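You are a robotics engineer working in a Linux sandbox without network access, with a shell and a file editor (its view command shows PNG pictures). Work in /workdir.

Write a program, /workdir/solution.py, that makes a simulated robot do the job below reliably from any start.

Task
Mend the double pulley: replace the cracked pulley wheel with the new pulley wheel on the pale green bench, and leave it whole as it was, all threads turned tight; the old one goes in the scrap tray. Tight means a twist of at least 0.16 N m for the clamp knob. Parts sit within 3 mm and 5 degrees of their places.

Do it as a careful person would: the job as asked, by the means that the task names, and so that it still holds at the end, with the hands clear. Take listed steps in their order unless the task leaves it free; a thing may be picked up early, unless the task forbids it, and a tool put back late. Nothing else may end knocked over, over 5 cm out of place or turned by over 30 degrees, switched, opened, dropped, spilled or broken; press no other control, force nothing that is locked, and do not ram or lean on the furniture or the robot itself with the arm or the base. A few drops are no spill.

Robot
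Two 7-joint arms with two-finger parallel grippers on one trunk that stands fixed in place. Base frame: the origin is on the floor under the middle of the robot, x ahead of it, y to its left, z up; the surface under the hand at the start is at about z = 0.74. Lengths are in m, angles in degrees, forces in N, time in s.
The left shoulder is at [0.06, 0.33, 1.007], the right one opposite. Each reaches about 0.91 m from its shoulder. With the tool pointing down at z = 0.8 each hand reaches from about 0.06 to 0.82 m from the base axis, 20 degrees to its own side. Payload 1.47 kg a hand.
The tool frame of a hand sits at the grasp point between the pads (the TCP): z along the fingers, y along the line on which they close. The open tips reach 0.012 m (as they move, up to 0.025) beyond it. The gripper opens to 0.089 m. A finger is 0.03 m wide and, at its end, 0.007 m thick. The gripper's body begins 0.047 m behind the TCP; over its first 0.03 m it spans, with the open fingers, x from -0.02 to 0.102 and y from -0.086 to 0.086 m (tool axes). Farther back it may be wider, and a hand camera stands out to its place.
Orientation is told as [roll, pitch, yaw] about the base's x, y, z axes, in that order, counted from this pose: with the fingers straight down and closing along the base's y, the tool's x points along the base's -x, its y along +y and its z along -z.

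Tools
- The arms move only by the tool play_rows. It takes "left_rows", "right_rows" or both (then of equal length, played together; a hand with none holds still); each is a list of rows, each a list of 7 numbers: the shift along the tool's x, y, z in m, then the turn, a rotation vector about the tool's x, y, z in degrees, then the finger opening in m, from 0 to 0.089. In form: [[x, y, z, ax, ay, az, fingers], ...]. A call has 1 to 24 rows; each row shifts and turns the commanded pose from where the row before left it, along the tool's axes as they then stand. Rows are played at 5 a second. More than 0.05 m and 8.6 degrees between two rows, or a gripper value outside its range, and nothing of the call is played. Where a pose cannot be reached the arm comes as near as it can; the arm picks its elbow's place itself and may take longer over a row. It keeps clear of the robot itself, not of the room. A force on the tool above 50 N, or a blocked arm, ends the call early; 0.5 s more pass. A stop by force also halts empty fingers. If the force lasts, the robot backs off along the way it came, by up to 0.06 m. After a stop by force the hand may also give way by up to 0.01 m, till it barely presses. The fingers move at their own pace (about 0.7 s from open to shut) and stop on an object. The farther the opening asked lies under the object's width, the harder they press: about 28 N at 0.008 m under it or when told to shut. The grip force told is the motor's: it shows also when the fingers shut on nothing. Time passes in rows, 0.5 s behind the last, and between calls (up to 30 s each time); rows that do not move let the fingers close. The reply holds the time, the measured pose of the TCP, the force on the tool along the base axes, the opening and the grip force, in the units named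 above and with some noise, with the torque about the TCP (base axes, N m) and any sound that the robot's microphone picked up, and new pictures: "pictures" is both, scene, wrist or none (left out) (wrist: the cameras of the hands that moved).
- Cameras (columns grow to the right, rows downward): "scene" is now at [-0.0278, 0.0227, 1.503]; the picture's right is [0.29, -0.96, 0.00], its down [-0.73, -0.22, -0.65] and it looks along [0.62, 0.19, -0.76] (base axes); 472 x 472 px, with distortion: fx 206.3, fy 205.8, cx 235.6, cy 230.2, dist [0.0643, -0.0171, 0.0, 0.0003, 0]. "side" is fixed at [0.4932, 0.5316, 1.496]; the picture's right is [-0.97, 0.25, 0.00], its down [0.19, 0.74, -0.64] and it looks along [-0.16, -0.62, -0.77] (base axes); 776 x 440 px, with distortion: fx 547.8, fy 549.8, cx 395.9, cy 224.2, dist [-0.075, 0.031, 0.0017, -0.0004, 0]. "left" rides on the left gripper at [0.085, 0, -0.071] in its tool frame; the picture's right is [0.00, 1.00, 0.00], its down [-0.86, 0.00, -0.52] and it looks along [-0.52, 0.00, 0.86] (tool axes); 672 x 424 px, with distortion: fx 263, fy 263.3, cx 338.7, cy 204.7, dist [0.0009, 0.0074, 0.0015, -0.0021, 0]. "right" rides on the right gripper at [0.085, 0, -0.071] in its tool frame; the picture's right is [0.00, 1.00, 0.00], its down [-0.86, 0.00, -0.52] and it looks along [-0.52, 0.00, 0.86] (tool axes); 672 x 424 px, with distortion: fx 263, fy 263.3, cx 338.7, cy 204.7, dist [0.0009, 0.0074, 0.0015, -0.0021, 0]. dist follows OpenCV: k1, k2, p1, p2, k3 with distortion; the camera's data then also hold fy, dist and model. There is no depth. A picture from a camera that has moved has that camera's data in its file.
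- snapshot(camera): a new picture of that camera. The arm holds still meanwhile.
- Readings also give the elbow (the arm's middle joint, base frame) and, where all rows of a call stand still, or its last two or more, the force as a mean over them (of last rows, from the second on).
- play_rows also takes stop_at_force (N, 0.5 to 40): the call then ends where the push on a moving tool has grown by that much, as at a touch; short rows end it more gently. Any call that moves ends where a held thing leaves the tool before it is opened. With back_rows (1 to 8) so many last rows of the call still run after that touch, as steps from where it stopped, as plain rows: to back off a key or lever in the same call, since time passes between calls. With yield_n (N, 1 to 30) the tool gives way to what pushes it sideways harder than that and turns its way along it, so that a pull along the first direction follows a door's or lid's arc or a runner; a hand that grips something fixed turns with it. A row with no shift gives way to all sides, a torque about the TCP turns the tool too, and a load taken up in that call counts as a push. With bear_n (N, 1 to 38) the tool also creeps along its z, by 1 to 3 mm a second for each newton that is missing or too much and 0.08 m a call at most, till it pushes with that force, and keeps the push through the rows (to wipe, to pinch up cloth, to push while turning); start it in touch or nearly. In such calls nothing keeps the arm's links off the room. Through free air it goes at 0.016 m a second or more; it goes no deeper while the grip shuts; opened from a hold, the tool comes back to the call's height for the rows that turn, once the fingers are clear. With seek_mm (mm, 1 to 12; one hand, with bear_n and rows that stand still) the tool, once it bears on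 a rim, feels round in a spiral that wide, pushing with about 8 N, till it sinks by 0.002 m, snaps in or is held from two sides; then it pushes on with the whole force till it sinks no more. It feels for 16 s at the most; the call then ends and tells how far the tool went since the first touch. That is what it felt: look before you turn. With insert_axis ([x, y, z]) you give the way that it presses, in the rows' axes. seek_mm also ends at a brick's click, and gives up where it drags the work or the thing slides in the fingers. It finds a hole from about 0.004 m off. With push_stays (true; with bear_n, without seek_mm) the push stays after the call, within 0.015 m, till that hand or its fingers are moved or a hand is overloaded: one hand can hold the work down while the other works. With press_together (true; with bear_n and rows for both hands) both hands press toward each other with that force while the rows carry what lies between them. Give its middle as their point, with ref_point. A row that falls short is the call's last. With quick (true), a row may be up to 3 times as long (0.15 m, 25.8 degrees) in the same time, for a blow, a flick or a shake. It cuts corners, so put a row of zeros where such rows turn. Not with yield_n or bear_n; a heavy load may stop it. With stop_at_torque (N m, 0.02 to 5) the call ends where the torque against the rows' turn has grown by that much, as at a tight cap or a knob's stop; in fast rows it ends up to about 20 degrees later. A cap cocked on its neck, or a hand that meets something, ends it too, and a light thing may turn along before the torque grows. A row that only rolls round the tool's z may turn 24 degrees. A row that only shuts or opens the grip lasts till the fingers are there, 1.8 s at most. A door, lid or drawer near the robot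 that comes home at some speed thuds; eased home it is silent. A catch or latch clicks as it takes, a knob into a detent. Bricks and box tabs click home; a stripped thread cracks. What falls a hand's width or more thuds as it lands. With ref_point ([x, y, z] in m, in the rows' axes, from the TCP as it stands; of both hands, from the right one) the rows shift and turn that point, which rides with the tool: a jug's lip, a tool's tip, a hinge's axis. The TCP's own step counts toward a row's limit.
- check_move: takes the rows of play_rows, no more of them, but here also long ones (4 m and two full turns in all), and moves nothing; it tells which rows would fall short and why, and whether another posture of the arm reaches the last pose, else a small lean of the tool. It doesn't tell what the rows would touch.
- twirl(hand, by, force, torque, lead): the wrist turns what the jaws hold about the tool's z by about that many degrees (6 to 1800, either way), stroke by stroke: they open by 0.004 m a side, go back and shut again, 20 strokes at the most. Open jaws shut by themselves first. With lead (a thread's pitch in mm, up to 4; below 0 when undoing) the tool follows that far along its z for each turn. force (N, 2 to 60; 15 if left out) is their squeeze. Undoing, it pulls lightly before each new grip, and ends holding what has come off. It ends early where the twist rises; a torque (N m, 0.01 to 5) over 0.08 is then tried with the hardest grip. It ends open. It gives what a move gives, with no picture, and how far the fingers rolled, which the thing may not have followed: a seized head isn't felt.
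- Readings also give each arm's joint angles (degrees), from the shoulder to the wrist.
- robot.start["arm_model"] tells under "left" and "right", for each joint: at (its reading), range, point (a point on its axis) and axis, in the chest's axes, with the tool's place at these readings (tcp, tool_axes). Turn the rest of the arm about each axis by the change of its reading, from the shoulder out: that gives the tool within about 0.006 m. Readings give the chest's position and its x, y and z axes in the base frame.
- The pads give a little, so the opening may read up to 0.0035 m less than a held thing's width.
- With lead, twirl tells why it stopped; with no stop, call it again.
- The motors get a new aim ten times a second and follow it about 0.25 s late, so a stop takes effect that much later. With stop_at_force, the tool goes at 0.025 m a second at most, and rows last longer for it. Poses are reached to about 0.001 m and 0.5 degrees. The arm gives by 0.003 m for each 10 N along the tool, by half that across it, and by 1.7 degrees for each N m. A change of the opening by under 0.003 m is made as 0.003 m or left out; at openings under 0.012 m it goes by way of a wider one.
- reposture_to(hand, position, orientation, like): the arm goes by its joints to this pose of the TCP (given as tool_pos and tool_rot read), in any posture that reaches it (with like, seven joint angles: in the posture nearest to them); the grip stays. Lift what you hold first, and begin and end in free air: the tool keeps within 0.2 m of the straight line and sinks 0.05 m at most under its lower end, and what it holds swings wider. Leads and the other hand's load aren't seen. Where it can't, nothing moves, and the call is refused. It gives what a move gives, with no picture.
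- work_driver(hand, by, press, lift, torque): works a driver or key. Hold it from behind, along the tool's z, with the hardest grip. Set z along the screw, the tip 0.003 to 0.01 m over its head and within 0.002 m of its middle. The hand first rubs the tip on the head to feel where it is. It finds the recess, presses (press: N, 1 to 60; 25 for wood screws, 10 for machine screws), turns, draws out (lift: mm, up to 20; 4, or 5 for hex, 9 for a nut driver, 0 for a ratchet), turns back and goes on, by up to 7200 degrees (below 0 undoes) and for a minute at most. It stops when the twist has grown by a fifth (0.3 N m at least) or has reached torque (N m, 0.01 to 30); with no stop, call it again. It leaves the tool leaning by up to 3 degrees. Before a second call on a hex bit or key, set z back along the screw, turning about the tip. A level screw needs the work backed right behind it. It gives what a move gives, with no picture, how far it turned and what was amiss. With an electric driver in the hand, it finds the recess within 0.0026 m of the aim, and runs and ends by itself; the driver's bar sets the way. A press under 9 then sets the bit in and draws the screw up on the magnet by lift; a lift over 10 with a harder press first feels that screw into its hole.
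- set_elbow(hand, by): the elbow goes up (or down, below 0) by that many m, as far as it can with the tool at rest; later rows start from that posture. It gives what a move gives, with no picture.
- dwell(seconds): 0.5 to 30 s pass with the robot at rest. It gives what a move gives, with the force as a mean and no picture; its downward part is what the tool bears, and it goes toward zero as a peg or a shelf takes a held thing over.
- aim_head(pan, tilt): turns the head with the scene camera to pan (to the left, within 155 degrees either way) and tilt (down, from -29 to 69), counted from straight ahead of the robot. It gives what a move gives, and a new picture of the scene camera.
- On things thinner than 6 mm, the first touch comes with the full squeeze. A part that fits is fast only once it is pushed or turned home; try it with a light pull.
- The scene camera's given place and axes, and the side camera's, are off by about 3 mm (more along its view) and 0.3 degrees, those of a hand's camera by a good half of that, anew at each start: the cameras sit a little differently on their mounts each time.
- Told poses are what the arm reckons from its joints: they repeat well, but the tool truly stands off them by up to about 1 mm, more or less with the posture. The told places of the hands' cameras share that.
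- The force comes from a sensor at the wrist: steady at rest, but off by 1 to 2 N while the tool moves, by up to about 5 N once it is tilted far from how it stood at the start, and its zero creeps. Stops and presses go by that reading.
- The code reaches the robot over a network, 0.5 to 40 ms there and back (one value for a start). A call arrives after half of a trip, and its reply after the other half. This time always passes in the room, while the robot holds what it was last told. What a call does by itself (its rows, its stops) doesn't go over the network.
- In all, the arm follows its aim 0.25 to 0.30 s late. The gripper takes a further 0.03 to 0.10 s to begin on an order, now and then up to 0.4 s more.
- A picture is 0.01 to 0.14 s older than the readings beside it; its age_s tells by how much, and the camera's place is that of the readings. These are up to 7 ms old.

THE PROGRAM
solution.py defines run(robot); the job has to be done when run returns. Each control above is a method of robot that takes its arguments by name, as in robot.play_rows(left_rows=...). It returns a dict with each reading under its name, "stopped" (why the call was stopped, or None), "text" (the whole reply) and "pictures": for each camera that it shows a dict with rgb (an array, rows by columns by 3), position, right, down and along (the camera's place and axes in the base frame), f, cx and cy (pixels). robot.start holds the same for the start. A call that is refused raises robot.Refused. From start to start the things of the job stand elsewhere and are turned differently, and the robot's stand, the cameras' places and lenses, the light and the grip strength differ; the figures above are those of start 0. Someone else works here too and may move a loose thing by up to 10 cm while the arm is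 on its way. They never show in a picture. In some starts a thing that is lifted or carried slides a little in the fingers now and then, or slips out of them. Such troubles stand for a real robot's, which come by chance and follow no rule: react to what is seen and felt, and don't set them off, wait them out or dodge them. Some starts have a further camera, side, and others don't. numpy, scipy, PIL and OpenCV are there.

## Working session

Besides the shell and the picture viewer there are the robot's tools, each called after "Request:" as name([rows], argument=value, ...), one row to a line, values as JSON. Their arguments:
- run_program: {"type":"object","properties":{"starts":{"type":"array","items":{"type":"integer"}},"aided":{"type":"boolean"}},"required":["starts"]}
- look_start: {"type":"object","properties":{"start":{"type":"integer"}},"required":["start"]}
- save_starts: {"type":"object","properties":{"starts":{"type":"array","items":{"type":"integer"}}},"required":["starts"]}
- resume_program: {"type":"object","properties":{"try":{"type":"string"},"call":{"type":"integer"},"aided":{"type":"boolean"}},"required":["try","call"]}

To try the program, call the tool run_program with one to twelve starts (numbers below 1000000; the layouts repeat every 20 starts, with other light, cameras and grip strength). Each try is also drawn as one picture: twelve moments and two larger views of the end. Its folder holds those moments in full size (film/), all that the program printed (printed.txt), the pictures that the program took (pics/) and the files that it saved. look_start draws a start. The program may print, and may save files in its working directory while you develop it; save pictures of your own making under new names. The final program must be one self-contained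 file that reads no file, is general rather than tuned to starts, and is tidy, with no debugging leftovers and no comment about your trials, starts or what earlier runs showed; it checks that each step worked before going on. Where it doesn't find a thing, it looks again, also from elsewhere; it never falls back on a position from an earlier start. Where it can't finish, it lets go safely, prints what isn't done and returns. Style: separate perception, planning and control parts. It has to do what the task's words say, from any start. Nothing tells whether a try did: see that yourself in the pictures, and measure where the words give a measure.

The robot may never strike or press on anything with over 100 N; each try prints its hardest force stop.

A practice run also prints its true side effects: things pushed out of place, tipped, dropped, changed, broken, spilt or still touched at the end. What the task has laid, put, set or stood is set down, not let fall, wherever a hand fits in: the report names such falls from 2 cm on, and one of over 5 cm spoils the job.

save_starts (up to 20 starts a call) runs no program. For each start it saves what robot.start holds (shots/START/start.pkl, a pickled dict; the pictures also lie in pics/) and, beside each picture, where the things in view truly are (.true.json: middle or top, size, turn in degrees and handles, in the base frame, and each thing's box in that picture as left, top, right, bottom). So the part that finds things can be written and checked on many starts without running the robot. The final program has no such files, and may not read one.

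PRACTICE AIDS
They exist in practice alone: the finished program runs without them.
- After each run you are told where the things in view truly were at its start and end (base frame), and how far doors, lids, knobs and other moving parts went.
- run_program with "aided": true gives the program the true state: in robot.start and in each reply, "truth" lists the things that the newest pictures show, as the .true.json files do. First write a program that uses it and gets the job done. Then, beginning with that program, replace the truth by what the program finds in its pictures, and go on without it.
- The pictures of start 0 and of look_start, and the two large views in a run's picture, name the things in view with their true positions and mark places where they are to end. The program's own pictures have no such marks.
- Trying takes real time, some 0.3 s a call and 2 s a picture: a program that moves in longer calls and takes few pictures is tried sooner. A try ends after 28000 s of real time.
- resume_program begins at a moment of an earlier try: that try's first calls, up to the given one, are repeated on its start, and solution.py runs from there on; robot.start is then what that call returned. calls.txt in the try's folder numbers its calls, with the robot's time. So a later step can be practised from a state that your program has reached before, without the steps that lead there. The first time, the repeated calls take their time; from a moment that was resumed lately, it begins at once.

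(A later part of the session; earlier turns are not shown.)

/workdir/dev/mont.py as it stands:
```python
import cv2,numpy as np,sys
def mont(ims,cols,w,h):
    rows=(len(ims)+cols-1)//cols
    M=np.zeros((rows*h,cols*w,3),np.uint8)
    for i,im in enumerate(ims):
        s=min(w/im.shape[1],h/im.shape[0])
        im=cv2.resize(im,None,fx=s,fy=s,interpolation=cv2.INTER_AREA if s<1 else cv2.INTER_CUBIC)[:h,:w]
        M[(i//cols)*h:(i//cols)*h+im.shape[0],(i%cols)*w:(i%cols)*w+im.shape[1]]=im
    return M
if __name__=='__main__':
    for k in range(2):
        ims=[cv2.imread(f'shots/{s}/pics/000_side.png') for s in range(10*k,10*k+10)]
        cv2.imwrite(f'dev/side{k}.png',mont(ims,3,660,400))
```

```bash
cd /workdir && cat src/e_job.py; cat dev/trace.py; cat dev/build.sh; cat dev/rep.py
```

```text
# ======================================================================================
# The job
# ======================================================================================

SURVEY_HEIGHT, LOOK_HEIGHT = 0.29, 0.15
SURVEY_PLACES = np.array([(0.42, 0.33), (0.42, 0.10), (0.42, -0.12),
                          (0.32, -0.20), (0.55, -0.10), (0.58, 0.12), (0.60, 0.38), (0.32, 0.20)])
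SNUG_TWIST, TIGHT_TWIST = 0.13, 0.22
NUDGES = 0.0013 * np.array([(0, 0), (1, 0), (-1, 0), (0, 1), (0, -1), (2, 0), (-2, 0)])


class Job:
    def __init__(self, robot):
        self.hands = [Hand(robot, "left"), Hand(robot, "right")]
        self.hand = self.fitter = self.hands[0]
        self.space = Workspace()
        self.start_views = [View(picture) for picture in robot.start["pictures"].values()]
        self.knobs = []
        self.plate = self.spacer = self.old_wheel = self.new_wheel = self.tray = None
        self.worn_stud = None
        self.grip_offset = 0.0

    # ---- getting about and looking ----

    def travel(self, xy, height, yaw):
        """Take the hand over everything in the way, to at least this height above a place."""
        hand = self.hand
        poses, z = self.space.route([*hand.xy, hand.yaw], [*xy, yaw], hand.width, hand.load)
        hand.rise(z)
        z = max(z, self.space.bench + height)
        for pose in poses:
            hand.move(hand.reach.pulled_in(pose[:2], z), z, pose[2])
        hand.keep_elbow_up()

    def retire(self, hand):
        """Lift a hand clear and take it to its own side."""
        z = self.space.bench + SURVEY_HEIGHT
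        if hand.z < z - 0.05:
            self.travel(hand.reach.rest, LOOK_HEIGHT, hand.reach.work_yaw)
        hand.move(hand.reach.rest, max(z, hand.z), hand.reach.nearest_yaw(hand.reach.rest, hand.yaw))

    def use(self, hand):
        if hand is not self.hand:
            self.retire(self.hand)
            self.hand = hand

    def hand_for(self, *places):
        """The hand that reaches all these places, or else the first of them."""
        for wanted in (places, places[:1]):
            for hand in (self.fitter, *self.hands):
                if all(hand.reach.covers(xy) for xy in wanted):
                    return hand
        raise Failure(f"neither arm reaches {np.round(places[0], 2)}")

    def look(self):
        view = self.hand.look()
        self.space.add_view(view)
        return view

    def sweep(self):
        """Views of the bench from one high place after another."""
        hand, z = self.hand, self.space.bench + SURVEY_HEIGHT
        places = [hand.reach.pulled_in(xy * [1, hand.reach.sense], z) for xy in SURVEY_PLACES]
        if hand.z < z - 0.05:
            self.travel(places[0], SURVEY_HEIGHT, hand.reach.forward_yaw(places[0]))
        if not hand.load:
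            hand.set_opening(WIDE_OPEN)
        for xy in places:
            hand.move(xy, z, hand.reach.forward_yaw(xy))
            yield self.look()

    def sightings(self, view, kind, around=BENCH_MIDDLE, within=BENCH_RADIUS, thing=None):
        """Loose things of a kind in a view, leaving out other things that are known to lie there."""
        others = [t for t in self.space.things if t is not thing and t.kind is not TRAY and not t.on_stud]
        return [s for s in find(view, kind, self.space.bench, around, within)
                if not self.space.on_pulley(s.xy)
                and (kind is TRAY or all(distance(s.xy, t.xy) > 0.015 for t in others))]

    def glimpse(self, thing, within=0.14):
        """Look for a loose thing near where it was; the nearest match, if any."""
        seen = self.sightings(self.look(), thing.kind, thing.xy, within, thing)
        return min(seen, key=lambda s: distance(s.xy, thing.xy), default=None)

    def search(self, thing):
        for view in self.sweep():
            for seen in self.sightings(view, thing.kind, thing=thing):
                return seen
        raise Failure(f"the {thing.kind.name} is not to be seen")

    def watch(self, thing, choose_yaw):
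        """Go above a loose thing and look until two pictures show it in the same place."""
        before = None
        for _ in range(10):
            if before is None or distance(self.hand.xy, thing.xy) > 0.01:
                self.travel(thing.xy, LOOK_HEIGHT, choose_yaw())
            seen = self.glimpse(thing)
            steady = seen and before and distance(seen.xy, before.xy) < 0.001 + 0.01 * thing.kind.width
            before, seen = seen, seen or self.search(thing)
            thing.xy, thing.yaw = seen.xy, seen.yaw
            if steady or not self.hand.reach.covers(thing.xy):
                return
        raise Failure(f"the {thing.kind.name} does not come to rest")

    def touch(self, xy, height, yaw, force=3):
        """Feel with shut fingers for a surface expected at this height; how much higher it is."""
        hand, z = self.hand, self.space.bench + height + tip_depth(0)
        self.travel(xy, height + 0.05, yaw)
        hand.set_opening(0.0)
        hand.settle(xy, z + 0.022, yaw)
        if not hand.feel(z - 0.015, force, step=0.0012):
            raise Failure("the fingers met nothing on the pulley")
        return hand.z - z

    def pulley_yaw(self):
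        """The yaw at which the fingers close across the pulley."""
        studs, reach = self.space.studs, self.hand.reach
        return reach.nearest_yaw(studs.mean(axis=0), reach.work_yaw, heading(studs[1] - studs[0]), 180)

    # ---- taking and leaving parts ----

    def take(self, thing, goal):
        """Grip a part, on its stud or loose, and lift it; if possible with a hand that reaches the goal."""
        for _ in range(5):
            self.use(self.hand_for(thing.xy, goal.xy))
            if self.take_from_stud(thing) if thing.on_stud else self.take_loose(thing):
                return
            self.hand.release(free_opening(thing.kind))
            self.hand.rise(self.space.bench + LOOK_HEIGHT)
            thing.on_stud, thing.foot = False, 0.0
        raise Failure(f"the {thing.kind.name} could not be gripped")

    def close_on(self, thing, lift_to):
        """Come down round a part, grip it and lift its foot to a height."""
        hand, kind = self.hand, thing.kind
        level = self.space.bench + grip_height(kind)
        hand.feel(level + thing.foot, 6, step=0.004)
        if hand.z > level + thing.foot + 0.003 or not hand.grip(kind.width):
            return False
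        self.grip_offset = float((thing.xy - hand.xy) @ direction(hand.yaw))
        hand.load = thing
        return not hand.feel(level + lift_to, 25, step=0.005)

    def take_from_stud(self, thing):
        hand, kind, yaw = self.hand, thing.kind, self.pulley_yaw()
        if kind is KNOB:
            yaw = nearest_angle(thing.yaw, yaw, kind.period)
        self.travel(thing.xy, 0.0, yaw)
        hand.set_opening(free_opening(kind))
        hand.settle(thing.xy, self.space.bench + thing.foot + kind.height + 0.03, yaw)
        return self.close_on(thing, STUD_TOP + 0.01)

    def take_loose(self, thing):
        hand, kind = self.hand, thing.kind
        self.watch(thing, lambda: self.space.best_yaw(hand.reach, thing, hand.reach.work_yaw))
        if not hand.reach.covers(thing.xy):
            return False
        yaw = self.space.best_yaw(hand.reach, thing, hand.yaw)
        hand.set_opening(free_opening(kind))
        if abs(yaw - hand.yaw) > 3:
            self.travel(thing.xy, LOOK_HEIGHT, yaw)
        hand.settle(thing.xy, self.space.bench + thing.foot + kind.height + 0.04, yaw)
        return bool(self.glimpse(thing, within=0.005)) and self.close_on(thing, thing.foot + 0.015)

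    def set_down(self, thing, xy, yaw, foot=0.0):
        """Lower the held part until it stands and let go. False if something is in the way."""
        hand = self.hand
        z = self.space.bench + foot + grip_height(thing.kind)
        self.travel(xy, 0.0, yaw)
        hand.move(xy, z + 0.045, yaw)
        if hand.feel(z + 0.012, 5, step=0.004) or not hand.feel(z - 0.008, 3):
            hand.rise(self.space.bench + LOOK_HEIGHT)
            return False
        thing.xy, thing.yaw, thing.foot, thing.on_stud = hand.xy, yaw, foot, False
        hand.release(free_opening(thing.kind) - 0.004)
        hand.rise(z + 0.05)
        return True

    def park(self, thing, for_hand=None):
        """Set the held part on a free spot. If that is taken, see where the loose things are now."""
        hand, space = self.hand, self.space
        spot = space.free_spot(thing, [hand.reach, (for_hand or self.fitter).reach])
        yaw = space.best_yaw(hand.reach, Thing(thing.kind, spot, 90.0), hand.reach.work_yaw)
        if self.set_down(thing, spot, yaw):
            return True
        self.travel(hand.xy, SURVEY_HEIGHT - 0.05, hand.yaw)
        view = self.look()
        for other in space.things:
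            if other is not thing and not other.on_stud:
                for seen in self.sightings(view, other.kind, other.xy, 0.12, other)[:1]:
                    other.xy, other.yaw = seen.xy, seen.yaw
        return False

    def put_in_tray(self, thing):
        hand, tray = self.hand, self.tray

        def yaw():
            return hand.reach.nearest_yaw(tray.xy, hand.reach.work_yaw, tray.yaw, 180)

        if hand.reach.covers(tray.xy):
            self.watch(tray, yaw)
        if hand.reach.covers(tray.xy):
            return self.set_down(thing, tray.xy, yaw(), TRAY_FLOOR)
        self.park(thing, for_hand=self.hand_for(tray.xy))
        return False

    def push_home(self, entry, seated):
        """Lower the held part over a stud, giving way sideways. True once it is well on."""
        hand = self.hand
        unloaded = hand.force()
        for force in (5, 7, 9, 9):
            before = hand.z
            hand.feel(seated - 0.002, force)
            if hand.z < seated + 0.002 or (hand.z > entry - 0.002 and hand.z > before - 0.0005):
                break
            aside = (hand.force() - unloaded)[:2] / SIDE_STIFFNESS
            hand.shift([*np.clip(aside, -0.001, 0.001), 0])
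        return hand.z < entry - 0.004

    def put_on_stud(self, thing, xy, seat):
        hand, yaw = self.hand, self.pulley_yaw()
        level = self.space.bench + grip_height(thing.kind)
        aim = xy - self.grip_offset * direction(yaw)
        if hand is self.fitter:
            self.travel(aim, 0.0, yaw)
            thing.xy, thing.yaw, thing.foot, thing.on_stud = xy, yaw, seat, True
            level += sag(self.look(), thing.kind, hand.xy + xy - aim, yaw, hand.z - grip_height(thing.kind))
            for nudge in turned(NUDGES, yaw):
                hand.settle(aim + nudge, level + STUD_TOP + 0.012, yaw)
                if self.push_home(level + STUD_TOP, level + seat):
                    hand.release(free_opening(thing.kind))
                    return True
                hand.rise(level + STUD_TOP + 0.012)
        self.park(thing)
        return False

    def handle(self, thing, finish, goal=None):
        """Take a part and finish with it. After a slip or a miss, grip it afresh and try again."""
        for _ in range(6):
            try:
                if self.hand.load is not thing:
                    self.take(thing, goal or thing)
                if finish(thing):
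                    return
            except Slipped:
                self.after_slip(thing)
        raise Failure(f"the {thing.kind.name} could not be put in its place")

    def after_slip(self, thing):
        print(f"The {thing.kind.name} slipped out of the fingers.")
        hand = self.hand
        if not (thing.on_stud and distance(hand.xy, thing.xy) < 0.004):
            thing.xy, thing.foot, thing.on_stud = hand.xy, 0.0, False
        hand.load = None
        hand.rise(self.space.bench + LOOK_HEIGHT)

    # ---- the threads ----

    def stroke_start(self, knob, undoing):
        """The yaw, on the knob's flats, from which a half turn stays within the wrist's range."""
        reach = self.hand.reach
        middle = reach.middle_yaw(knob.xy) - 30 * reach.sense
        return nearest_angle(knob.yaw, middle - 90 if undoing else middle + 90, KNOB.period)

    def grip_flats(self):
        """Grip a knob on its stud; if the fingers land on its corners, turn to the flats."""
        hand = self.hand
        for _ in range(3):
            if not hand.grip(KNOB.width):
                break
            if hand.width < KNOB.width + 0.0015:
                return
            hand.set_opening(free_opening(KNOB))
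            hand.turn(25 * np.sign(hand.reach.middle_yaw(hand.xy) - hand.yaw))
        raise Failure("a clamp knob could not be gripped on its stud")

    def unscrew(self, knob):
        """Undo a knob by half turns until a light pull brings it off."""
        hand, level = self.hand, self.space.bench + grip_height(KNOB)
        yaw = self.stroke_start(knob, undoing=True)
        self.travel(knob.xy, 0.0, yaw)
        hand.set_opening(free_opening(KNOB))
        hand.settle(knob.xy, level + knob.foot + 0.018, yaw)
        if hand.feel(level + knob.foot, 6, step=0.004):
            raise Failure("the fingers do not pass round a clamp knob")
        hand.settle(knob.xy, level + knob.foot, yaw)
        for stroke in range(1, 27):
            self.grip_flats()
            hand.turn(180, THREAD_PITCH)
            knob.yaw, knob.foot = hand.yaw, min(knob.foot + THREAD_PITCH / 2, THREAD_START)
            pull = stroke % 2 == 1 and knob.foot > THREAD_START - 0.002
            if pull and not hand.feel(level + STUD_TOP + 0.008, 7):
                hand.load = knob
                return
            hand.set_opening(free_opening(KNOB))
            if pull:
                hand.settle(knob.xy, level + knob.foot, hand.yaw)
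            hand.turn(-180)
        raise Failure("a clamp knob does not come off")

    def tighten(self, idle_twist):
        """Turn the gripped knob on in small steps while it resists; the twist that it then bears."""
        hand = self.hand
        for step in range(20):
            twist = hand.twist() - idle_twist
            if twist >= TIGHT_TWIST or (step >= 2 and twist < 0.08) or hand.width > KNOB.width + 0.0015:
                break
            hand.turn(-2)
        return twist

    def screw_down(self, knob):
        """Run a knob that sits on its stud down the thread; its twist once it is tight."""
        hand, level = self.hand, self.space.bench + grip_height(KNOB)
        idle_twists = []
        for stroke in range(24):
            yaw = self.stroke_start(knob, undoing=False)
            hand.turn(yaw - hand.yaw)
            if distance(hand.xy, knob.xy) > 0.0008 or abs(hand.z - level - knob.foot) > 0.001:
                hand.settle(knob.xy, level + knob.foot, yaw)
            idle_twists.append(hand.read("ft_torque")[2])
            self.grip_flats()
            if stroke < 2:
                hand.shift([0, 0, -0.001])
            snug = hand.turn(-180, THREAD_PITCH, step=10, stop_at_torque=SNUG_TWIST)
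            twist = self.tighten(np.mean(idle_twists[-8:])) if snug else 0.0
            knob.foot = max(knob.foot - THREAD_PITCH * (yaw - hand.yaw) / 360, KNOB_SEAT)
            knob.yaw = hand.yaw
            hand.set_opening(free_opening(KNOB))
            if twist >= TIGHT_TWIST:
                return twist
        return None

    # ---- the steps ----

    def survey(self):
        """Map the bench and find the pulley, the new wheel and the tray."""
        space, views = self.space, list(self.start_views)
        for view in views:
            space.add_view(view)
        self.retire(self.hands[1])
        found = {NEW_WHEEL: [], TRAY: []}
        for count, view in enumerate(self.sweep(), 1):
            views.append(view)
            if space.studs is None:
                space.studs = find_studs(view, space.bench)
            while space.studs is not None and views:
                view = views.pop()
                for kind, seen in found.items():
                    seen += self.sightings(view, kind)
            if count >= 3 and all(any(s.score > 0.72 for s in seen) for seen in found.values()):
                break
        if space.studs is None or not all(found.values()):
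            raise Failure("the pulley, the new wheel or the tray is not to be seen")
        best = {kind: max(seen, key=lambda s: s.score) for kind, seen in found.items()}
        self.new_wheel, self.tray = (Thing(kind, s.xy, s.yaw) for kind, s in best.items())
        space.things += [self.new_wheel, self.tray]

    def measure_pulley(self):
        """Feel the pulley's height, then place its studs and the hand's camera from close views."""
        space = self.space
        self.fitter = hand = self.hand_for(*space.studs)
        self.use(hand)
        top = KNOB_SEAT + KNOB.height
        space.bench += self.touch(space.studs[0], top, self.pulley_yaw())
        hand.rise(space.bench + top + 0.04)
        hand.set_opening(0.07)
        middle = hand.reach.middle_yaw(space.studs[0]) - 30 * hand.reach.sense
        views = []
        for extra in (0.0, 0.02):
            for index, height, turn in ((0, 0.035, -90), (0, 0.1, -30), (0, 0.035, 0), (0, 0.035, 90),
                                        (1, 0.035, 90), (1, 0.1, 60), (1, 0.035, 0), (1, 0.035, -90)):
                hand.move(space.studs[index], space.bench + top + height + extra, middle + turn)
                views.append(self.look())
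            solved = calibrate(views, space.studs, space.bench)
            worn = cracked_side(views, solved[1], space.bench) if solved else None
            if worn is not None:
                break
        else:
            raise Failure("the close views do not show the studs and the cracked wheel")
        hand.mount, space.studs = solved
        self.worn_stud = space.studs[worn]
        for stud in space.studs[::-1]:
            fits = [fit(view, KNOB.outlines, KNOB.period, stud, space.bench + KNOB_SEAT, 0.002) for view in views]
            self.knobs.append(Thing(KNOB, stud, max(fits, key=lambda s: s.score).yaw, KNOB_SEAT, True))
        self.plate = Thing(PLATE, space.studs.mean(axis=0), self.pulley_yaw(), PLATE_SEAT, True)
        self.spacer = Thing(SPACER, self.worn_stud, 0.0, SPACER_SEAT, True)
        self.old_wheel = Thing(OLD_WHEEL, self.worn_stud, 0.0, WHEEL_SEAT, True)
        space.things += [*self.knobs, self.plate, self.spacer, self.old_wheel]

    def open_pulley(self):
        for knob in self.knobs:
            self.unscrew(knob)
            self.handle(knob, self.park)
        self.handle(self.plate, self.park)
        self.handle(self.spacer, self.park)

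    def scrap_old_wheel(self):
        self.handle(self.old_wheel, self.put_in_tray, self.tray)

    def fit_new_wheel(self):
        self.handle(self.new_wheel, lambda wheel: self.put_on_stud(wheel, self.worn_stud, WHEEL_SEAT))

    def close_pulley(self):
        middle = self.space.studs.mean(axis=0)
        self.handle(self.spacer, lambda spacer: self.put_on_stud(spacer, self.worn_stud, SPACER_SEAT))
        self.handle(self.plate, lambda plate: self.put_on_stud(plate, middle, PLATE_SEAT))
        if not any(abs(self.touch(middle, KNOB_SEAT, self.pulley_yaw(), force)) < 0.002 for force in (3, 15)):
            raise Failure("the cover plate does not lie on the spacers")

    def fit_knobs(self):
        for knob, stud in zip(self.knobs, self.space.studs[::-1]):
            self.handle(knob, lambda thing: self.put_on_stud(thing, stud, THREAD_START))
            twist = self.screw_down(knob)
            proud = self.touch(stud, KNOB_SEAT + KNOB.height, self.pulley_yaw())
            if twist is None or abs(proud) > 0.002:
                raise Failure("a clamp knob does not go down tight")
            print(f"A clamp knob is down and tight, at {twist:.2f} N m.")

    def clear_hands(self):
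        """Set down what is still held, and take the hand away."""
        if self.hand.load:
            self.park(self.hand.load)
        self.retire(self.hand)


def run(robot):
    job = Job(robot)
    steps = [("find the pulley, the new wheel and the tray", job.survey),
             ("measure the pulley", job.measure_pulley),
             ("take off the knobs, the plate and the spacer", job.open_pulley),
             ("lay the cracked wheel in the tray", job.scrap_old_wheel),
             ("fit the new wheel", job.fit_new_wheel),
             ("put back the spacer and the plate", job.close_pulley),
             ("screw both knobs tight", job.fit_knobs)]
    try:
        while steps:
            steps[0][1]()
            steps.pop(0)
        print("The pulley is mended.")
    except (Failure, robot.Refused) as trouble:
        print(f"Stopped: {trouble}. Not done: {'; '.join(name for name, _ in steps)}.")
    try:
        job.clear_hands()
    except (Failure, Slipped, robot.Refused) as trouble:
        print(f"The hand could not be taken clear: {trouble}")


# ---------------- dev tracing (never in the final file) ----------------
import functools, traceback, time
np.set_printoptions(precision=4, suppress=True, linewidth=250)
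def _fmt(v):
    if isinstance(v, Thing): return f"<{v.kind.name} {v.xy} y{v.yaw:.0f} f{v.foot:.4f} {'stud' if v.on_stud else ''}>"
    if isinstance(v, Sighting): return f"[{v.xy} y{v.yaw:.0f} s{v.score:.2f}]"
    if isinstance(v, (float, np.floating)): return f"{v:.4f}"
    if isinstance(v, (list, tuple)): return '(' + ','.join(map(_fmt, v)) + ')'
    if callable(v) or isinstance(v, (View, Reach, Hand, Job, Workspace)): return '.'
    if isinstance(v, Kind): return v.name
    return str(v).replace('\n', '')
_depth = [0]; _job = [None]
def _wrap(f, name):
    @functools.wraps(f)
    def g(*a, **k):
        if a and isinstance(a[0], Job): _job[0] = a[0]
        print('#' + ' ' * _depth[0] + '>', name, _fmt(a), _fmt(list(k.values())) if k else ''); _depth[0] += 1
        try: r = f(*a, **k)
        finally: _depth[0] -= 1
        if r is not None: print('#' + ' ' * _depth[0] + '<', name, _fmt(r))
        return r
    return g
for _n, _f in list(vars(Job).items()):
    if callable(_f) and _n not in ('__init__', 'look', 'sweep', 'pulley_yaw', 'hand_for', 'use', 'grip_flats', 'stroke_start', 'travel'): setattr(Job, _n, _wrap(_f, _n))
for _n in ('best_yaw', 'free_spot', 'route'): setattr(Workspace, _n, _wrap(getattr(Workspace, _n), _n))
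for _n in ('calibrate', 'cracked_side', 'find_studs', 'sag'): globals()[_n] = _wrap(globals()[_n], _n)
class _Spy:
    def __init__(s, robot): s._r = robot; s.n = 0; s.start = robot.start; s.Refused = robot.Refused
    def __getattr__(s, name):
        def call(**k):
            r = getattr(s._r, name)(**k); s.n += 1
            h = 'right' if 'right_rows' in k or k.get('hand') == 'right' or (name == 'dwell' and _job[0].hand.side == 'right') else 'left'
            o = {a: (len(b) if a.endswith('rows') else b) for a, b in k.items()}
            if h + '_tool_pos' in r:
                print(s.n, name[:4], *[f'{a[-6:]}={b}' for a, b in o.items()], 't', r['t'], r[h + '_tool_pos'], r[h + '_tool_rot'], 'F', r.get(h + '_mean force') or r[h + '_force'], 'T', r[h + '_ft_torque'][2], 'w', r[h + '_grip_width'], 'J', [round(r[h + '_joint angles'][i]) for i in (2, 6)], 'STOP ' + r['stopped'][:100] if r['stopped'] else '', 'SHORT' if 'out of reach' in r['text'] else '')
            if r.get('truth') and r.get('pictures'):
                print('TRUTH', [(t['name'][:9], t['centre'], t['yaw'], t['tilt']) for t in r['truth'] if 'roller' not in t['name'] and all(q in t for q in ('yaw', 'tilt', 'centre')) and distance(t['centre'], r.get(h + '_tool_pos', [0, 0])) < 0.06])
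            return r
        return call
def _map(name):
    sp = _job[0].space; H = sp.heights()
    im = cv2.applyColorMap(np.clip(H / .28 * 255, 0, 255).astype(np.uint8), cv2.COLORMAP_JET); im[H == 0] = 0; im[(H == 0) & sp.bare] = (90, 130, 90)
    cv2.imwrite(name, cv2.resize(im[::-1, ::-1], None, fx=2, fy=2, interpolation=0))
_run = run
def run(robot):
    try: _run(_Spy(robot))
    except Exception: print(traceback.format_exc())
    _map('map.png'); print('cpu', time.process_time())
    print(' ' * 3000 + '.')
#!/bin/bash
# build.sh [extra files...]  -> solution.py
cd /workdir; cat src/[a-e]_*.py "$@" > solution.py; python -c "import solution" && wc -l solution.py
import sys,glob,re
for run in sorted(sum([glob.glob('runs/%s*'%a) for a in sys.argv[1:]],[]),key=lambda r:(r[:8],int(r.split('start')[1]))):
    L=open(run+'/printed.txt').read().split('\n'); print('==',run)
    last=''
    for i,l in enumerate(L):
        if re.match(r'\d+ ',l):
            last=l
            if 'STOP' in l and 'as much as was asked' not in l and 'amount asked' not in l: print('  ',re.sub(r' F .*STOP stopped','',l)[:170])
        elif l.strip() not in('','.') and not l.startswith(('#','TRUTH','cpu')): print('  ',l[:200])
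    print('   push_home',''.join('+' if 'True' in l else '-' for l in L if '< push_home' in l),'touch',[l.split()[-1] for l in L if '< touch' in l],'search',sum('> search' in l for l in L),'fail',[l.split()[2] for l in L if l.endswith('False') and 'push_home' not in l],'sag',[round(float(l.split()[-1])*1e3,1) for l in L if '< sag' in l],'tight',[l.split()[-1][:4] for l in L if '< tighten' in l])
```

```bash
cd /workdir && python dev/rep.py 015 014 012 | cut -c1-330
```

```text
== runs/012_start2
   A clamp knob is down and tight, at 0.72 N m.
   A clamp knob is down and tight, at 0.64 N m.
   The pulley is mended.
   push_home +++++ touch ['0.0000', '-0.0007', '-0.0001', '0.0001'] search 0 fail [] sag [] tight ['0.72', '0.64']
== runs/012_start16
   A clamp knob is down and tight, at 0.76 N m.
   A clamp knob is down and tight, at 0.32 N m.
   The pulley is mended.
   push_home +++-------++ touch ['0.0003', '-0.0009', '-0.0004', '-0.0002'] search 0 fail ['put_on_stud'] sag [] tight ['0.75', '0.32']
== runs/014_start31
   A clamp knob is down and tight, at 0.24 N m.
   A clamp knob is down and tight, at 0.24 N m.
   The pulley is mended.
   push_home +++++ touch ['0.0004', '-0.0006', '0.0002', '0.0004'] search 0 fail [] sag [0.0, 1.0, 0.0, 0.5, 0.5] tight ['0.23', '0.24']
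== runs/015_start16
   181 play t_rows=7 _force=25 t 293.9 [0.57, 0.0301, 0.8583] [0.1, -0.3, 89.9] in row 7 (left hand): the held thing left the tool; the commanded pose is now the measured o 
   The cover plate slipped out of the fingers.
   192 play t_rows=7 t 307.1 [0.4501, 0.0305, 0.8713] [-0.1, 0.0, 89.9] in row 5 (left hand): the held thing left the tool; the commanded pose is now the measured o 
   The cover plate slipped out of the fingers.
   A clamp knob is down and tight, at 0.24 N m.
   A clamp knob is down and tight, at 0.22 N m.
   The pulley is mended.
   push_home +++++ touch ['-0.0001', '-0.0007', '0.0001', '0.0002'] search 1 fail [] sag [0.0, 0.0, 0.0, 1.5, 1.5] tight ['0.23', '0.22']
== runs/015_start21
   A clamp knob is down and tight, at 0.24 N m.
   A clamp knob is down and tight, at 0.26 N m.
   The pulley is mended.
   push_home +++++ touch ['-0.0002', '-0.0006', '0.0000', '-0.0002'] search 0 fail [] sag [0.0, 0.5, 0.0, 0.5, 1.0] tight ['0.23', '0.26']
== runs/015_start23
   A clamp knob is down and tight, at 0.24 N m.
   A clamp knob is down and tight, at 0.23 N m.
   The pulley is mended.
   push_home +++++ touch ['-0.0001', '-0.0007', '0.0001', '0.0000'] search 0 fail [] sag [0.0, 0.5, 0.0, 0.0, 0.5] tight ['0.23', '0.23']
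== runs/015_start24
   A clamp knob is down and tight, at 0.23 N m.
   A clamp knob is down and tight, at 0.23 N m.
   The pulley is mended.
   push_home +++++ touch ['-0.0003', '-0.0007', '0.0001', '0.0002'] search 0 fail [] sag [0.5, 1.5, 0.0, 1.5, 1.5] tight ['0.23', '0.23']
== runs/015_start25
   293 play t_rows=8 t 463.2 [0.2832, 0.0777, 0.8439] [0.1, 0.0, 89.8] in row 6 (left hand): the held thing left the tool; the commanded pose is now the measured o 
   The cover plate slipped out of the fingers.
   A clamp knob is down and tight, at 0.23 N m.
   A clamp knob is down and tight, at 0.25 N m.
   The pulley is mended.
   push_home +++++ touch ['0.0001', '-0.0006', '-0.0003', '-0.0002'] search 0 fail [] sag [0.5, 1.0, 0.0, 0.5, 1.0] tight ['0.22', '0.25']
== runs/015_start26
   A clamp knob is down and tight, at 0.23 N m.
   A clamp knob is down and tight, at 0.24 N m.
   The pulley is mended.
   push_home +++++ touch ['-0.0002', '-0.0006', '0.0002', '0.0003'] search 0 fail [] sag [1.0, 1.0, 0.0, 1.5, 1.0] tight ['0.23', '0.23']
== runs/015_start29
   282 play t_rows=8 t 454.4 [0.38, 0.1294, 0.7812] [0.0, -0.1, 89.2] in row 1 (left hand): the held thing left the tool; the commanded pose is now the measured o 
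   The cover plate slipped out of the fingers.
   A clamp knob is down and tight, at 0.22 N m.
   A clamp knob is down and tight, at 0.22 N m.
   The pulley is mended.
   push_home +++++ touch ['-0.0001', '-0.0005', '-0.0002', '0.0001'] search 0 fail [] sag [0.5, 0.0, 0.0, 0.0, 1.5] tight ['0.22', '0.22']
== runs/015_start30
   183 play t_rows=7 t 311.6 [0.3783, 0.1294, 0.8711] [-0.3, 0.2, 89.8] in row 6 (left hand): the held thing left the tool; the commanded pose is now the measured o 
   The cover plate slipped out of the fingers.
   Stopped: the cover plate could not be gripped. Not done: take off the knobs, the plate and the spacer; lay the cracked wheel in the tray; fit the new wheel; put back the spacer and the plate; screw bo
   push_home  touch ['-0.0003'] search 0 fail ['close_on', 'take_loose', 'close_on', 'take_loose', 'close_on', 'take_loose', 'close_on', 'take_loose', 'close_on', 'take_loose'] sag [] tight []
== runs/015_start37
   A clamp knob is down and tight, at 0.22 N m.
   A clamp knob is down and tight, at 0.25 N m.
   The pulley is mended.
   push_home +++++ touch ['-0.0002', '-0.0013', '-0.0006', '-0.0004'] search 0 fail ['take_loose'] sag [0.5, 0.5, 0.0, 2.0, 2.0] tight ['0.22', '0.25']
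== runs/015_start38
   A clamp knob is down and tight, at 0.22 N m.
   A clamp knob is down and tight, at 0.22 N m.
   The pulley is mended.
   push_home +++++ touch ['-0.0002', '-0.0005', '-0.0001', '-0.0002'] search 0 fail [] sag [0.0, 0.5, 0.0, 0.5, 0.5] tight ['0.22', '0.22']
```

```bash
cd /workdir && for s in 16 25 29 30; do echo == $s; grep -n -B14 -A3 "left the tool" runs/015_start$s/printed.txt | cut -c1-230; done | head -130
```

```text
== 16
255-#  < park True
256-# > handle (.,<cover plate [0.5701 0.0302] y90 f0.0580 stud>,.) 
257-#  > take (.,<cover plate [0.5701 0.0302] y90 f0.0580 stud>,<cover plate [0.5701 0.0302] y90 f0.0580 stud>) 
258-#   > take_from_stud (.,<cover plate [0.5701 0.0302] y90 f0.0580 stud>) 
259-#    > route (.,(0.4642,0.1107,90.4000),(0.5701,0.0302,90.0837),0.0396,None) 
260-#    < route (([ 0.5701  0.0302 90.0837]),0.8707)
261-174 play t_rows=5 t 284.5 [0.4642, 0.1105, 0.8711] [-0.1, -0.1, 90.4] F [-1.1, 0.8, 0.3] T 0.0 w 0.0396 J [-36, -65]  
262-175 play t_rows=5 t 286.0 [0.57, 0.0298, 0.87] [0.2, 0.1, 90.0] F [-1.2, 1.0, 0.7] T 0.0 w 0.0396 J [-31, -71]  
263-176 set_ hand=left by=0.2 t 287.0 [0.5699, 0.0298, 0.8702] [0.1, 0.2, 90.0] F [-1.2, 1.0, 0.8] T 0.01 w 0.0396 J [-22, -68]  SHORT
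264-177 play t_rows=2 t 288.2 [0.57, 0.0298, 0.8702] [0.1, 0.2, 90.0] F [-1.11, 0.9, 0.82] T 0.01 w 0.0496 J [-22, -68]  
265-178 play t_rows=2 t 289.1 [0.5703, 0.0302, 0.8362] [0.1, 0.2, 89.9] F [-0.9, 0.9, 0.6] T 0.01 w 0.0496 J [-21, -69]  
266-#    > close_on (.,<cover plate [0.5701 0.0302] y90 f0.0580 stud>,0.0925) 
267-179 play t_rows=4 _force=6 t 290.4 [0.57, 0.0301, 0.8226] [0.1, -0.3, 89.9] F [-1.1, 0.9, 0.7] T 0.01 w 0.0496 J [-21, -68]  
268-180 play t_rows=2 t 291.8 [0.57, 0.0301, 0.8228] [0.1, -0.3, 89.9] F [-1.28, 0.95, 0.96] T 0.01 w 0.034 J [-21, -68]  
269:181 play t_rows=7 _force=25 t 293.9 [0.57, 0.0301, 0.8583] [0.1, -0.3, 89.9] F [-1.2, 0.8, 0.5] T 0.0 w 0.0216 J [-21, -68] STOP stopped in row 7 (left hand): the held thing left the tool; the commanded pose is now the measure
270-182 dwel econds=0.5 t 294.9 [0.57, 0.03, 0.8583] [0.1, -0.3, 89.9] F [-1.24, 0.87, 0.55] T 0.0 w 0.0216 J [-21, -67]  
271-#  > after_slip (.,<cover plate [0.5701 0.0302] y90 f0.0580 stud>) 
272-The cover plate slipped out of the fingers.
--
283-188 play t_rows=4 _force=6 t 301.1 [0.57, 0.0297, 0.8241] [0.0, -0.2, 89.9] F [-1.1, 0.8, 0.9] T 0.01 w 0.0496 J [-19, -68]  
284-189 play t_rows=2 t 302.5 [0.5696, 0.0302, 0.824] [0.0, 0.0, 90.0] F [-1.13, 1.79, 0.9] T 0.02 w 0.034 J [-19, -68]  
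285-190 play t_rows=7 _force=25 t 304.4 [0.5695, 0.0301, 0.8578] [0.0, 0.0, 89.9] F [-1.2, 1.0, -0.1] T 0.0 w 0.034 J [-19, -67]  
286-#    < close_on True
287-#   < take_from_stud True
288-#  > park (.,<cover plate [0.5701 0.0302] y90 f0.0580 stud>) 
289-#   > free_spot (.,<cover plate [0.5701 0.0302] y90 f0.0580 stud>,(.,.)) 
290-#   < free_spot [0.384 0.03 ]
291-#   > best_yaw (.,.,<cover plate [0.384 0.03 ] y90 f0.0000 >,90) 
292-#   < best_yaw 90.0000
293-#   > set_down (.,<cover plate [0.5701 0.0302] y90 f0.0580 stud>,[0.384 0.03 ],90.0000) 
294-#    > route (.,(0.5695,0.0301,89.9000),(0.3840,0.0300,90.0000),0.0340,<cover plate [0.5701 0.0302] y90 f0.0580 stud>) 
295-#    < route (([ 0.384  0.03  90.   ]),0.8721)
296-191 play t_rows=2 t 305.7 [0.5697, 0.0301, 0.8722] [0.0, 0.0, 89.9] F [-1.1, 0.9, -0.2] T 0.0 w 0.034 J [-19, -67]  
297:192 play t_rows=7 t 307.1 [0.4501, 0.0305, 0.8713] [-0.1, 0.0, 89.9] F [-1.5, 0.7, 0.4] T 0.01 w 0.0216 J [-20, -56] STOP stopped in row 5 (left hand): the held thing left the tool; the commanded pose is now the measured o 
298-193 dwel econds=0.5 t 308.2 [0.4503, 0.0303, 0.8715] [0.0, 0.0, 89.9] F [-1.17, 0.82, 0.55] T 0.0 w 0.0216 J [-20, -56]  
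299-#  > after_slip (.,<cover plate [0.5701 0.0302] y90 f0.0580 stud>) 
300-The cover plate slipped out of the fingers.
== 25
531-289 play t_rows=1 ctures=wrist t 456.8 [0.2832, 0.0774, 0.7881] [0.3, -0.1, 89.8] F [-0.28, -0.57, 0.35] T 0.01 w 0.0499 J [-16, -40]  
532-TRUTH [('cover pla', [0.283, 0.078, 0.744], -90.0, 0)]
533-#     > sightings (.,.,cover plate,[0.2837 0.0773],0.0050,<cover plate [0.2837 0.0773] y90 f0.0000 >) 
534-#     < sightings ([[0.2836 0.0788] y90 s0.68],[[0.2836 0.0789] y90 s0.68])
535-#    < glimpse [[0.2836 0.0788] y90 s0.68]
536-#    > close_on (.,<cover plate [0.2837 0.0773] y90 f0.0000 >,0.0150) 
537-290 play t_rows=6 _force=6 t 458.8 [0.2836, 0.0771, 0.7655] [0.3, -0.1, 89.8] F [-0.1, -0.6, 0.5] T 0.01 w 0.0499 J [-16, -43]  
538-291 play t_rows=2 t 460.2 [0.2836, 0.0771, 0.7655] [0.3, -0.1, 89.8] F [-0.2, -0.49, 0.67] T -0.01 w 0.034 J [-16, -43]  
539-292 play t_rows=3 _force=25 t 461.3 [0.2834, 0.0776, 0.7802] [0.3, -0.1, 89.8] F [-0.1, -0.8, -0.6] T 0.0 w 0.034 J [-16, -41]  
540-#    < close_on True
541-#   < take_loose True
542-#  > put_on_stud (.,<cover plate [0.2837 0.0773] y90 f0.0000 >,[0.4705 0.0795],0.0580) 
543-#   > route (.,(0.2834,0.0776,89.8000),(0.4705,0.0793,89.9175),0.0340,<cover plate [0.2837 0.0773] y90 f0.0000 >) 
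544-#   < route (([ 0.4705  0.0793 89.9175]),0.8723)
545:293 play t_rows=8 t 463.2 [0.2832, 0.0777, 0.8439] [0.1, 0.0, 89.8] F [-0.1, -0.7, 0.4] T 0.01 w 0.0221 J [-14, -38] STOP stopped in row 6 (left hand): the held thing left the tool; the commanded pose is now the measured o 
546-294 dwel econds=0.5 t 464.2 [0.2832, 0.0776, 0.844] [0.2, 0.0, 89.8] F [-0.23, -0.57, 0.38] T 0.01 w 0.0221 J [-14, -38]  
547-#  > after_slip (.,<cover plate [0.2837 0.0773] y90 f0.0000 >) 
548-The cover plate slipped out of the fingers.
== 29
525-278 play t_rows=1 ctures=wrist t 449.1 [0.3801, 0.1295, 0.7881] [-0.2, 0.0, 89.2] F [0.01, -0.28, -0.1] T 0.02 w 0.05 J [-14, -60]  
526-TRUTH [('cover pla', [0.38, 0.13, 0.744], -90.0, 0)]
527-#     > sightings (.,.,cover plate,[0.3801 0.1296],0.0050,<cover plate [0.3801 0.1296] y89 f0.0000 >) 
528-#     < sightings ([[0.38   0.1309] y89 s0.71],[[0.38   0.1309] y89 s0.71],[[0.38   0.1309] y89 s0.71],[[0.38   0.1309] y89 s0.71])
529-#    < glimpse [[0.38   0.1309] y89 s0.71]
530-#    > close_on (.,<cover plate [0.3801 0.1296] y89 f0.0000 >,0.0150) 
531-279 play t_rows=6 _force=6 t 451.1 [0.3798, 0.1295, 0.7652] [0.0, -0.1, 89.2] F [-0.1, -0.5, 0.1] T 0.03 w 0.05 J [-13, -61]  
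532-280 play t_rows=2 t 452.5 [0.3799, 0.1294, 0.7654] [-0.1, -0.1, 89.2] F [-0.13, -0.33, 0.41] T 0.02 w 0.034 J [-13, -61]  
533-281 play t_rows=3 _force=25 t 453.7 [0.3802, 0.1294, 0.7805] [-0.1, -0.1, 89.2] F [0.1, -0.3, 0.0] T 0.01 w 0.028 J [-13, -60]  
534-#    < close_on True
535-#   < take_loose True
536-#  > put_on_stud (.,<cover plate [0.3801 0.1296] y89 f0.0000 >,[0.5697 0.0804],0.0580) 
537-#   > route (.,(0.3802,0.1294,89.2000),(0.5697,0.0802,90.0210),0.0280,<cover plate [0.3801 0.1296] y89 f0.0000 >) 
538-#   < route (([ 0.5697  0.0802 90.021 ]),0.8721)
539:282 play t_rows=8 t 454.4 [0.38, 0.1294, 0.7812] [0.0, -0.1, 89.2] F [-0.4, -0.3, -0.1] T 0.01 w 0.022 J [-13, -60] STOP stopped in row 1 (left hand): the held thing left the tool; the commanded pose is now the measured o 
540-283 dwel econds=0.5 t 455.4 [0.3802, 0.1293, 0.7813] [-0.1, -0.1, 89.2] F [-0.48, -0.3, -0.17] T 0.01 w 0.022 J [-13, -60]  
541-#  > after_slip (.,<cover plate [0.3801 0.1296] y89 f0.0000 >) 
542-The cover plate slipped out of the fingers.
== 30
266-179 play t_rows=4 _force=6 t 305.3 [0.5203, 0.1304, 0.8222] [0.1, 0.2, 89.8] F [0.3, 0.4, 0.3] T -0.01 w 0.0497 J [-1, -67]  
267-180 play t_rows=2 t 306.6 [0.5206, 0.1304, 0.8222] [-0.2, 0.2, 89.8] F [0.35, 0.39, 0.46] T -0.02 w 0.0341 J [-1, -67]  
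268-181 play t_rows=8 _force=25 t 308.8 [0.5202, 0.1307, 0.8577] [-0.2, 0.2, 89.8] F [0.4, 0.2, -0.5] T -0.02 w 0.0341 J [-1, -67]  
269-#    < close_on True
270-#   < take_from_stud True
271-#  > park (.,<cover plate [0.5202 0.1303] y90 f0.0580 stud>) 
272-#   > free_spot (.,<cover plate [0.5202 0.1303] y90 f0.0580 stud>,(.,.)) 
273-#   < free_spot [0.332 0.13 ]
274-#   > best_yaw (.,.,<cover plate [0.332 0.13 ] y90 f0.0000 >,90) 
275-#   < best_yaw 90.0000
276-#   > set_down (.,<cover plate [0.5202 0.1303] y90 f0.0580 stud>,[0.332 0.13 ],90.0000) 
277-#    > route (.,(0.5202,0.1307,89.8000),(0.3320,0.1300,90.0000),0.0341,<cover plate [0.5202 0.1303] y90 f0.0580 stud>) 
278-#    < route (([ 0.332  0.13  90.   ]),0.8719)
279-182 play t_rows=2 t 310.1 [0.5198, 0.1308, 0.872] [-0.1, 0.2, 89.8] F [0.4, 0.4, -0.5] T -0.02 w 0.0341 J [-1, -67]  
280:183 play t_rows=7 t 311.6 [0.3783, 0.1294, 0.8711] [-0.3, 0.2, 89.8] F [0.5, 0.4, 0.3] T -0.02 w 0.0216 J [4, -59] STOP stopped in row 6 (left hand): the held thing left the tool; the commanded pose is now the measured o 
281-184 dwel econds=0.5 t 312.7 [0.3782, 0.1294, 0.8713] [-0.1, 0.2, 89.8] F [0.49, 0.37, 0.41] T -0.02 w 0.0216 J [4, -59]  
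282-#  > after_slip (.,<cover plate [0.5202 0.1303] y90 f0.0580 stud>) 
283-The cover plate slipped out of the fingers.
```

```bash
cd /workdir && ls runs/015_start30 runs/015_start30/pics | head -70; sed -n 283,330p runs/015_start30/printed.txt | cut -c1-260; cat dev/show.py
```

```text
runs/015_start30:
calls.txt
film
film.png
map.png
pics
printed.txt
solution.py

runs/015_start30/pics:
000_left.json
000_left.png
000_right.json
000_right.png
000_scene.json
000_scene.png
000_side.json
000_side.png
005_left.json
005_left.png
009_left.json
009_left.png
011_left.json
011_left.png
024_left.json
024_left.png
027_left.json
027_left.png
029_left.json
029_left.png
032_left.json
032_left.png
035_left.json
035_left.png
037_left.json
037_left.png
040_left.json
040_left.png
042_left.json
042_left.png
222_left.json
222_left.png
224_left.json
224_left.png
229_left.json
229_left.png
234_left.json
234_left.png
235_left.json
235_left.png
238_left.json
238_left.png
242_left.json
242_left.png
243_left.json
243_left.png
247_left.json
247_left.png
252_left.json
252_left.png
253_left.json
253_left.png
256_left.json
256_left.png
260_left.json
260_left.png
261_left.json
261_left.png
266_left.json
266_left.png
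The cover plate slipped out of the fingers.
185 play t_rows=2 t 313.7 [0.378, 0.1298, 0.8893] [-0.2, 0.2, 89.8] F [0.2, 0.3, 0.2] T -0.02 w 0.0216 J [4, -59]  
#  > take (.,<cover plate [0.3782 0.1294] y90 f0.0000 >,<cover plate [0.3782 0.1294] y90 f0.0000 >) 
#   > take_loose (.,<cover plate [0.3782 0.1294] y90 f0.0000 >) 
#    > watch (.,<cover plate [0.3782 0.1294] y90 f0.0000 >,.) 
#     > best_yaw (.,.,<cover plate [0.3782 0.1294] y90 f0.0000 >,90) 
#     < best_yaw 90.0400
#     > route (.,(0.3780,0.1298,89.8000),(0.3782,0.1294,90.0400),0.0216,None) 
#     < route (([ 0.3782  0.1294 90.04  ]),0.8057)
186 play t_rows=1 t 314.8 [0.3781, 0.1297, 0.8895] [-0.1, 0.2, 89.8] F [0.3, 0.3, 0.3] T -0.01 w 0.0216 J [4, -59]  
#     > glimpse (.,<cover plate [0.3782 0.1294] y90 f0.0000 >) 
187 play t_rows=1 ctures=wrist t 315.5 [0.3781, 0.1297, 0.8895] [-0.1, 0.2, 89.8] F [0.25, 0.24, 0.28] T -0.02 w 0.0216 J [4, -59]  
TRUTH []
#      > sightings (.,.,cover plate,[0.3782 0.1294],0.1400,<cover plate [0.3782 0.1294] y90 f0.0000 >) 
#      < sightings ([[0.4406 0.1309] y89 s0.90])
#     < glimpse [[0.4406 0.1309] y89 s0.90]
#     > best_yaw (.,.,<cover plate [0.4406 0.1309] y89 f0.0000 >,90) 
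#     < best_yaw 88.5469
#     > route (.,(0.3781,0.1297,89.8000),(0.4406,0.1309,88.5469),0.0216,None) 
#     < route (([ 0.4406  0.1309 88.5469]),0.8168)
188 play t_rows=3 t 317.2 [0.4408, 0.1312, 0.89] [0.0, -0.2, 88.9] F [0.3, 0.2, 0.6] T -0.01 w 0.0216 J [2, -63]  
#     > glimpse (.,<cover plate [0.4406 0.1309] y89 f0.0000 >) 
189 play t_rows=1 ctures=wrist t 318.0 [0.4407, 0.1312, 0.89] [-0.1, -0.2, 88.9] F [0.2, 0.33, 0.52] T -0.02 w 0.0216 J [2, -63]  
TRUTH [('cover pla', [0.44, 0.131, 0.744], -91.0, 180)]
#      > sightings (.,.,cover plate,[0.4406 0.1309],0.1400,<cover plate [0.4406 0.1309] y89 f0.0000 >) 
#      < sightings ([[0.4406 0.1312] y88 s0.90])
#     < glimpse [[0.4406 0.1312] y88 s0.90]
#    > best_yaw (.,.,<cover plate [0.4406 0.1312] y88 f0.0000 >,88.9000) 
#    < best_yaw 88.4062
190 play t_rows=2 t 319.5 [0.4407, 0.1312, 0.89] [-0.1, -0.2, 88.9] F [0.22, 0.34, 0.55] T -0.01 w 0.0497 J [2, -63]  
191 play t_rows=4 t 320.9 [0.4402, 0.1305, 0.7872] [0.2, 0.1, 88.5] F [0.3, 0.3, 0.3] T -0.02 w 0.0497 J [2, -64]  
192 play t_rows=1 t 321.6 [0.4411, 0.132, 0.7886] [0.1, 0.2, 88.5] F [0.4, 0.4, 0.6] T -0.02 w 0.0497 J [2, -64]  
193 play t_rows=1 t 322.4 [0.4401, 0.1311, 0.7873] [-0.3, -0.4, 88.0] F [0.3, 0.5, 0.5] T -0.01 w 0.0497 J [2, -63]  
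#    > glimpse (.,<cover plate [0.4406 0.1312] y88 f0.0000 >) (0.0050)
194 play t_rows=1 ctures=wrist t 323.2 [0.4402, 0.1308, 0.7876] [-0.3, -0.4, 88.0] F [0.49, 0.58, 0.51] T -0.02 w 0.0497 J [2, -63]  
TRUTH [('cover pla', [0.44, 0.131, 0.744], -91.0, 180)]
#     > sightings (.,.,cover plate,[0.4406 0.1312],0.0050,<cover plate [0.4406 0.1312] y88 f0.0000 >) 
#     < sightings ([[0.4408 0.1326] y88 s0.68])
#    < glimpse [[0.4408 0.1326] y88 s0.68]
#    > close_on (.,<cover plate [0.4406 0.1312] y88 f0.0000 >,0.0150) 
195 play t_rows=6 _force=6 t 325.3 [0.4411, 0.1303, 0.7726] [-0.4, -0.4, 88.0] F [0.7, 0.3, 1.0] T -0.02 w 0.0497 J [2, -63] STOP stopped in row 6 (left hand): the force on the tool changed by as much as was asked; the commanded p 
#    < close_on False
#   < take_loose False
196 play t_rows=10 t 327.9 [0.4408, 0.1311, 0.8898] [-0.4, -0.4, 88.0] F [0.6, 0.4, 0.3] T -0.02 w 0.0497 J [3, -64]  
#   > take_loose (.,<cover plate [0.4406 0.1312] y88 f0.0000 >) 
#    > watch (.,<cover plate [0.4406 0.1312] y88 f0.0000 >,.) 
#     > best_yaw (.,.,<cover plate [0.4406 0.1312] y88 f0.0000 >,90) 
#     < best_yaw 88.4062
import sys,glob;sys.path.insert(0,'dev')
from mont import *
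run=glob.glob('runs/%s*'%sys.argv[1])[0]
cols=int(sys.argv[2]); w=int(sys.argv[3])
fs=[f for f in sorted(glob.glob(run+'/pics/*.png')) if '/000_' not in f]
if len(sys.argv)>4: fs=eval('fs[%s]'%sys.argv[4]) if ':' in sys.argv[4] else [fs[int(i)] for i in sys.argv[4].split(',')]
ims=[]
for f in fs:
    im=cv2.imread(f)
    if 'left' in f or 'right' in f: im=im[::-1,::-1].copy()
    cv2.putText(im,f.split('/')[-1],(5,im.shape[0]-8),0,0.7,(0,255,255),2)
    ims.append(im)
cv2.imwrite('dev/a.png',mont(ims,cols,w,w*424//672))
print(len(fs))
```

```bash
cd /workdir && python dev/show.py 015_start30 2 672 11,12,13,14
```

```text
4
```

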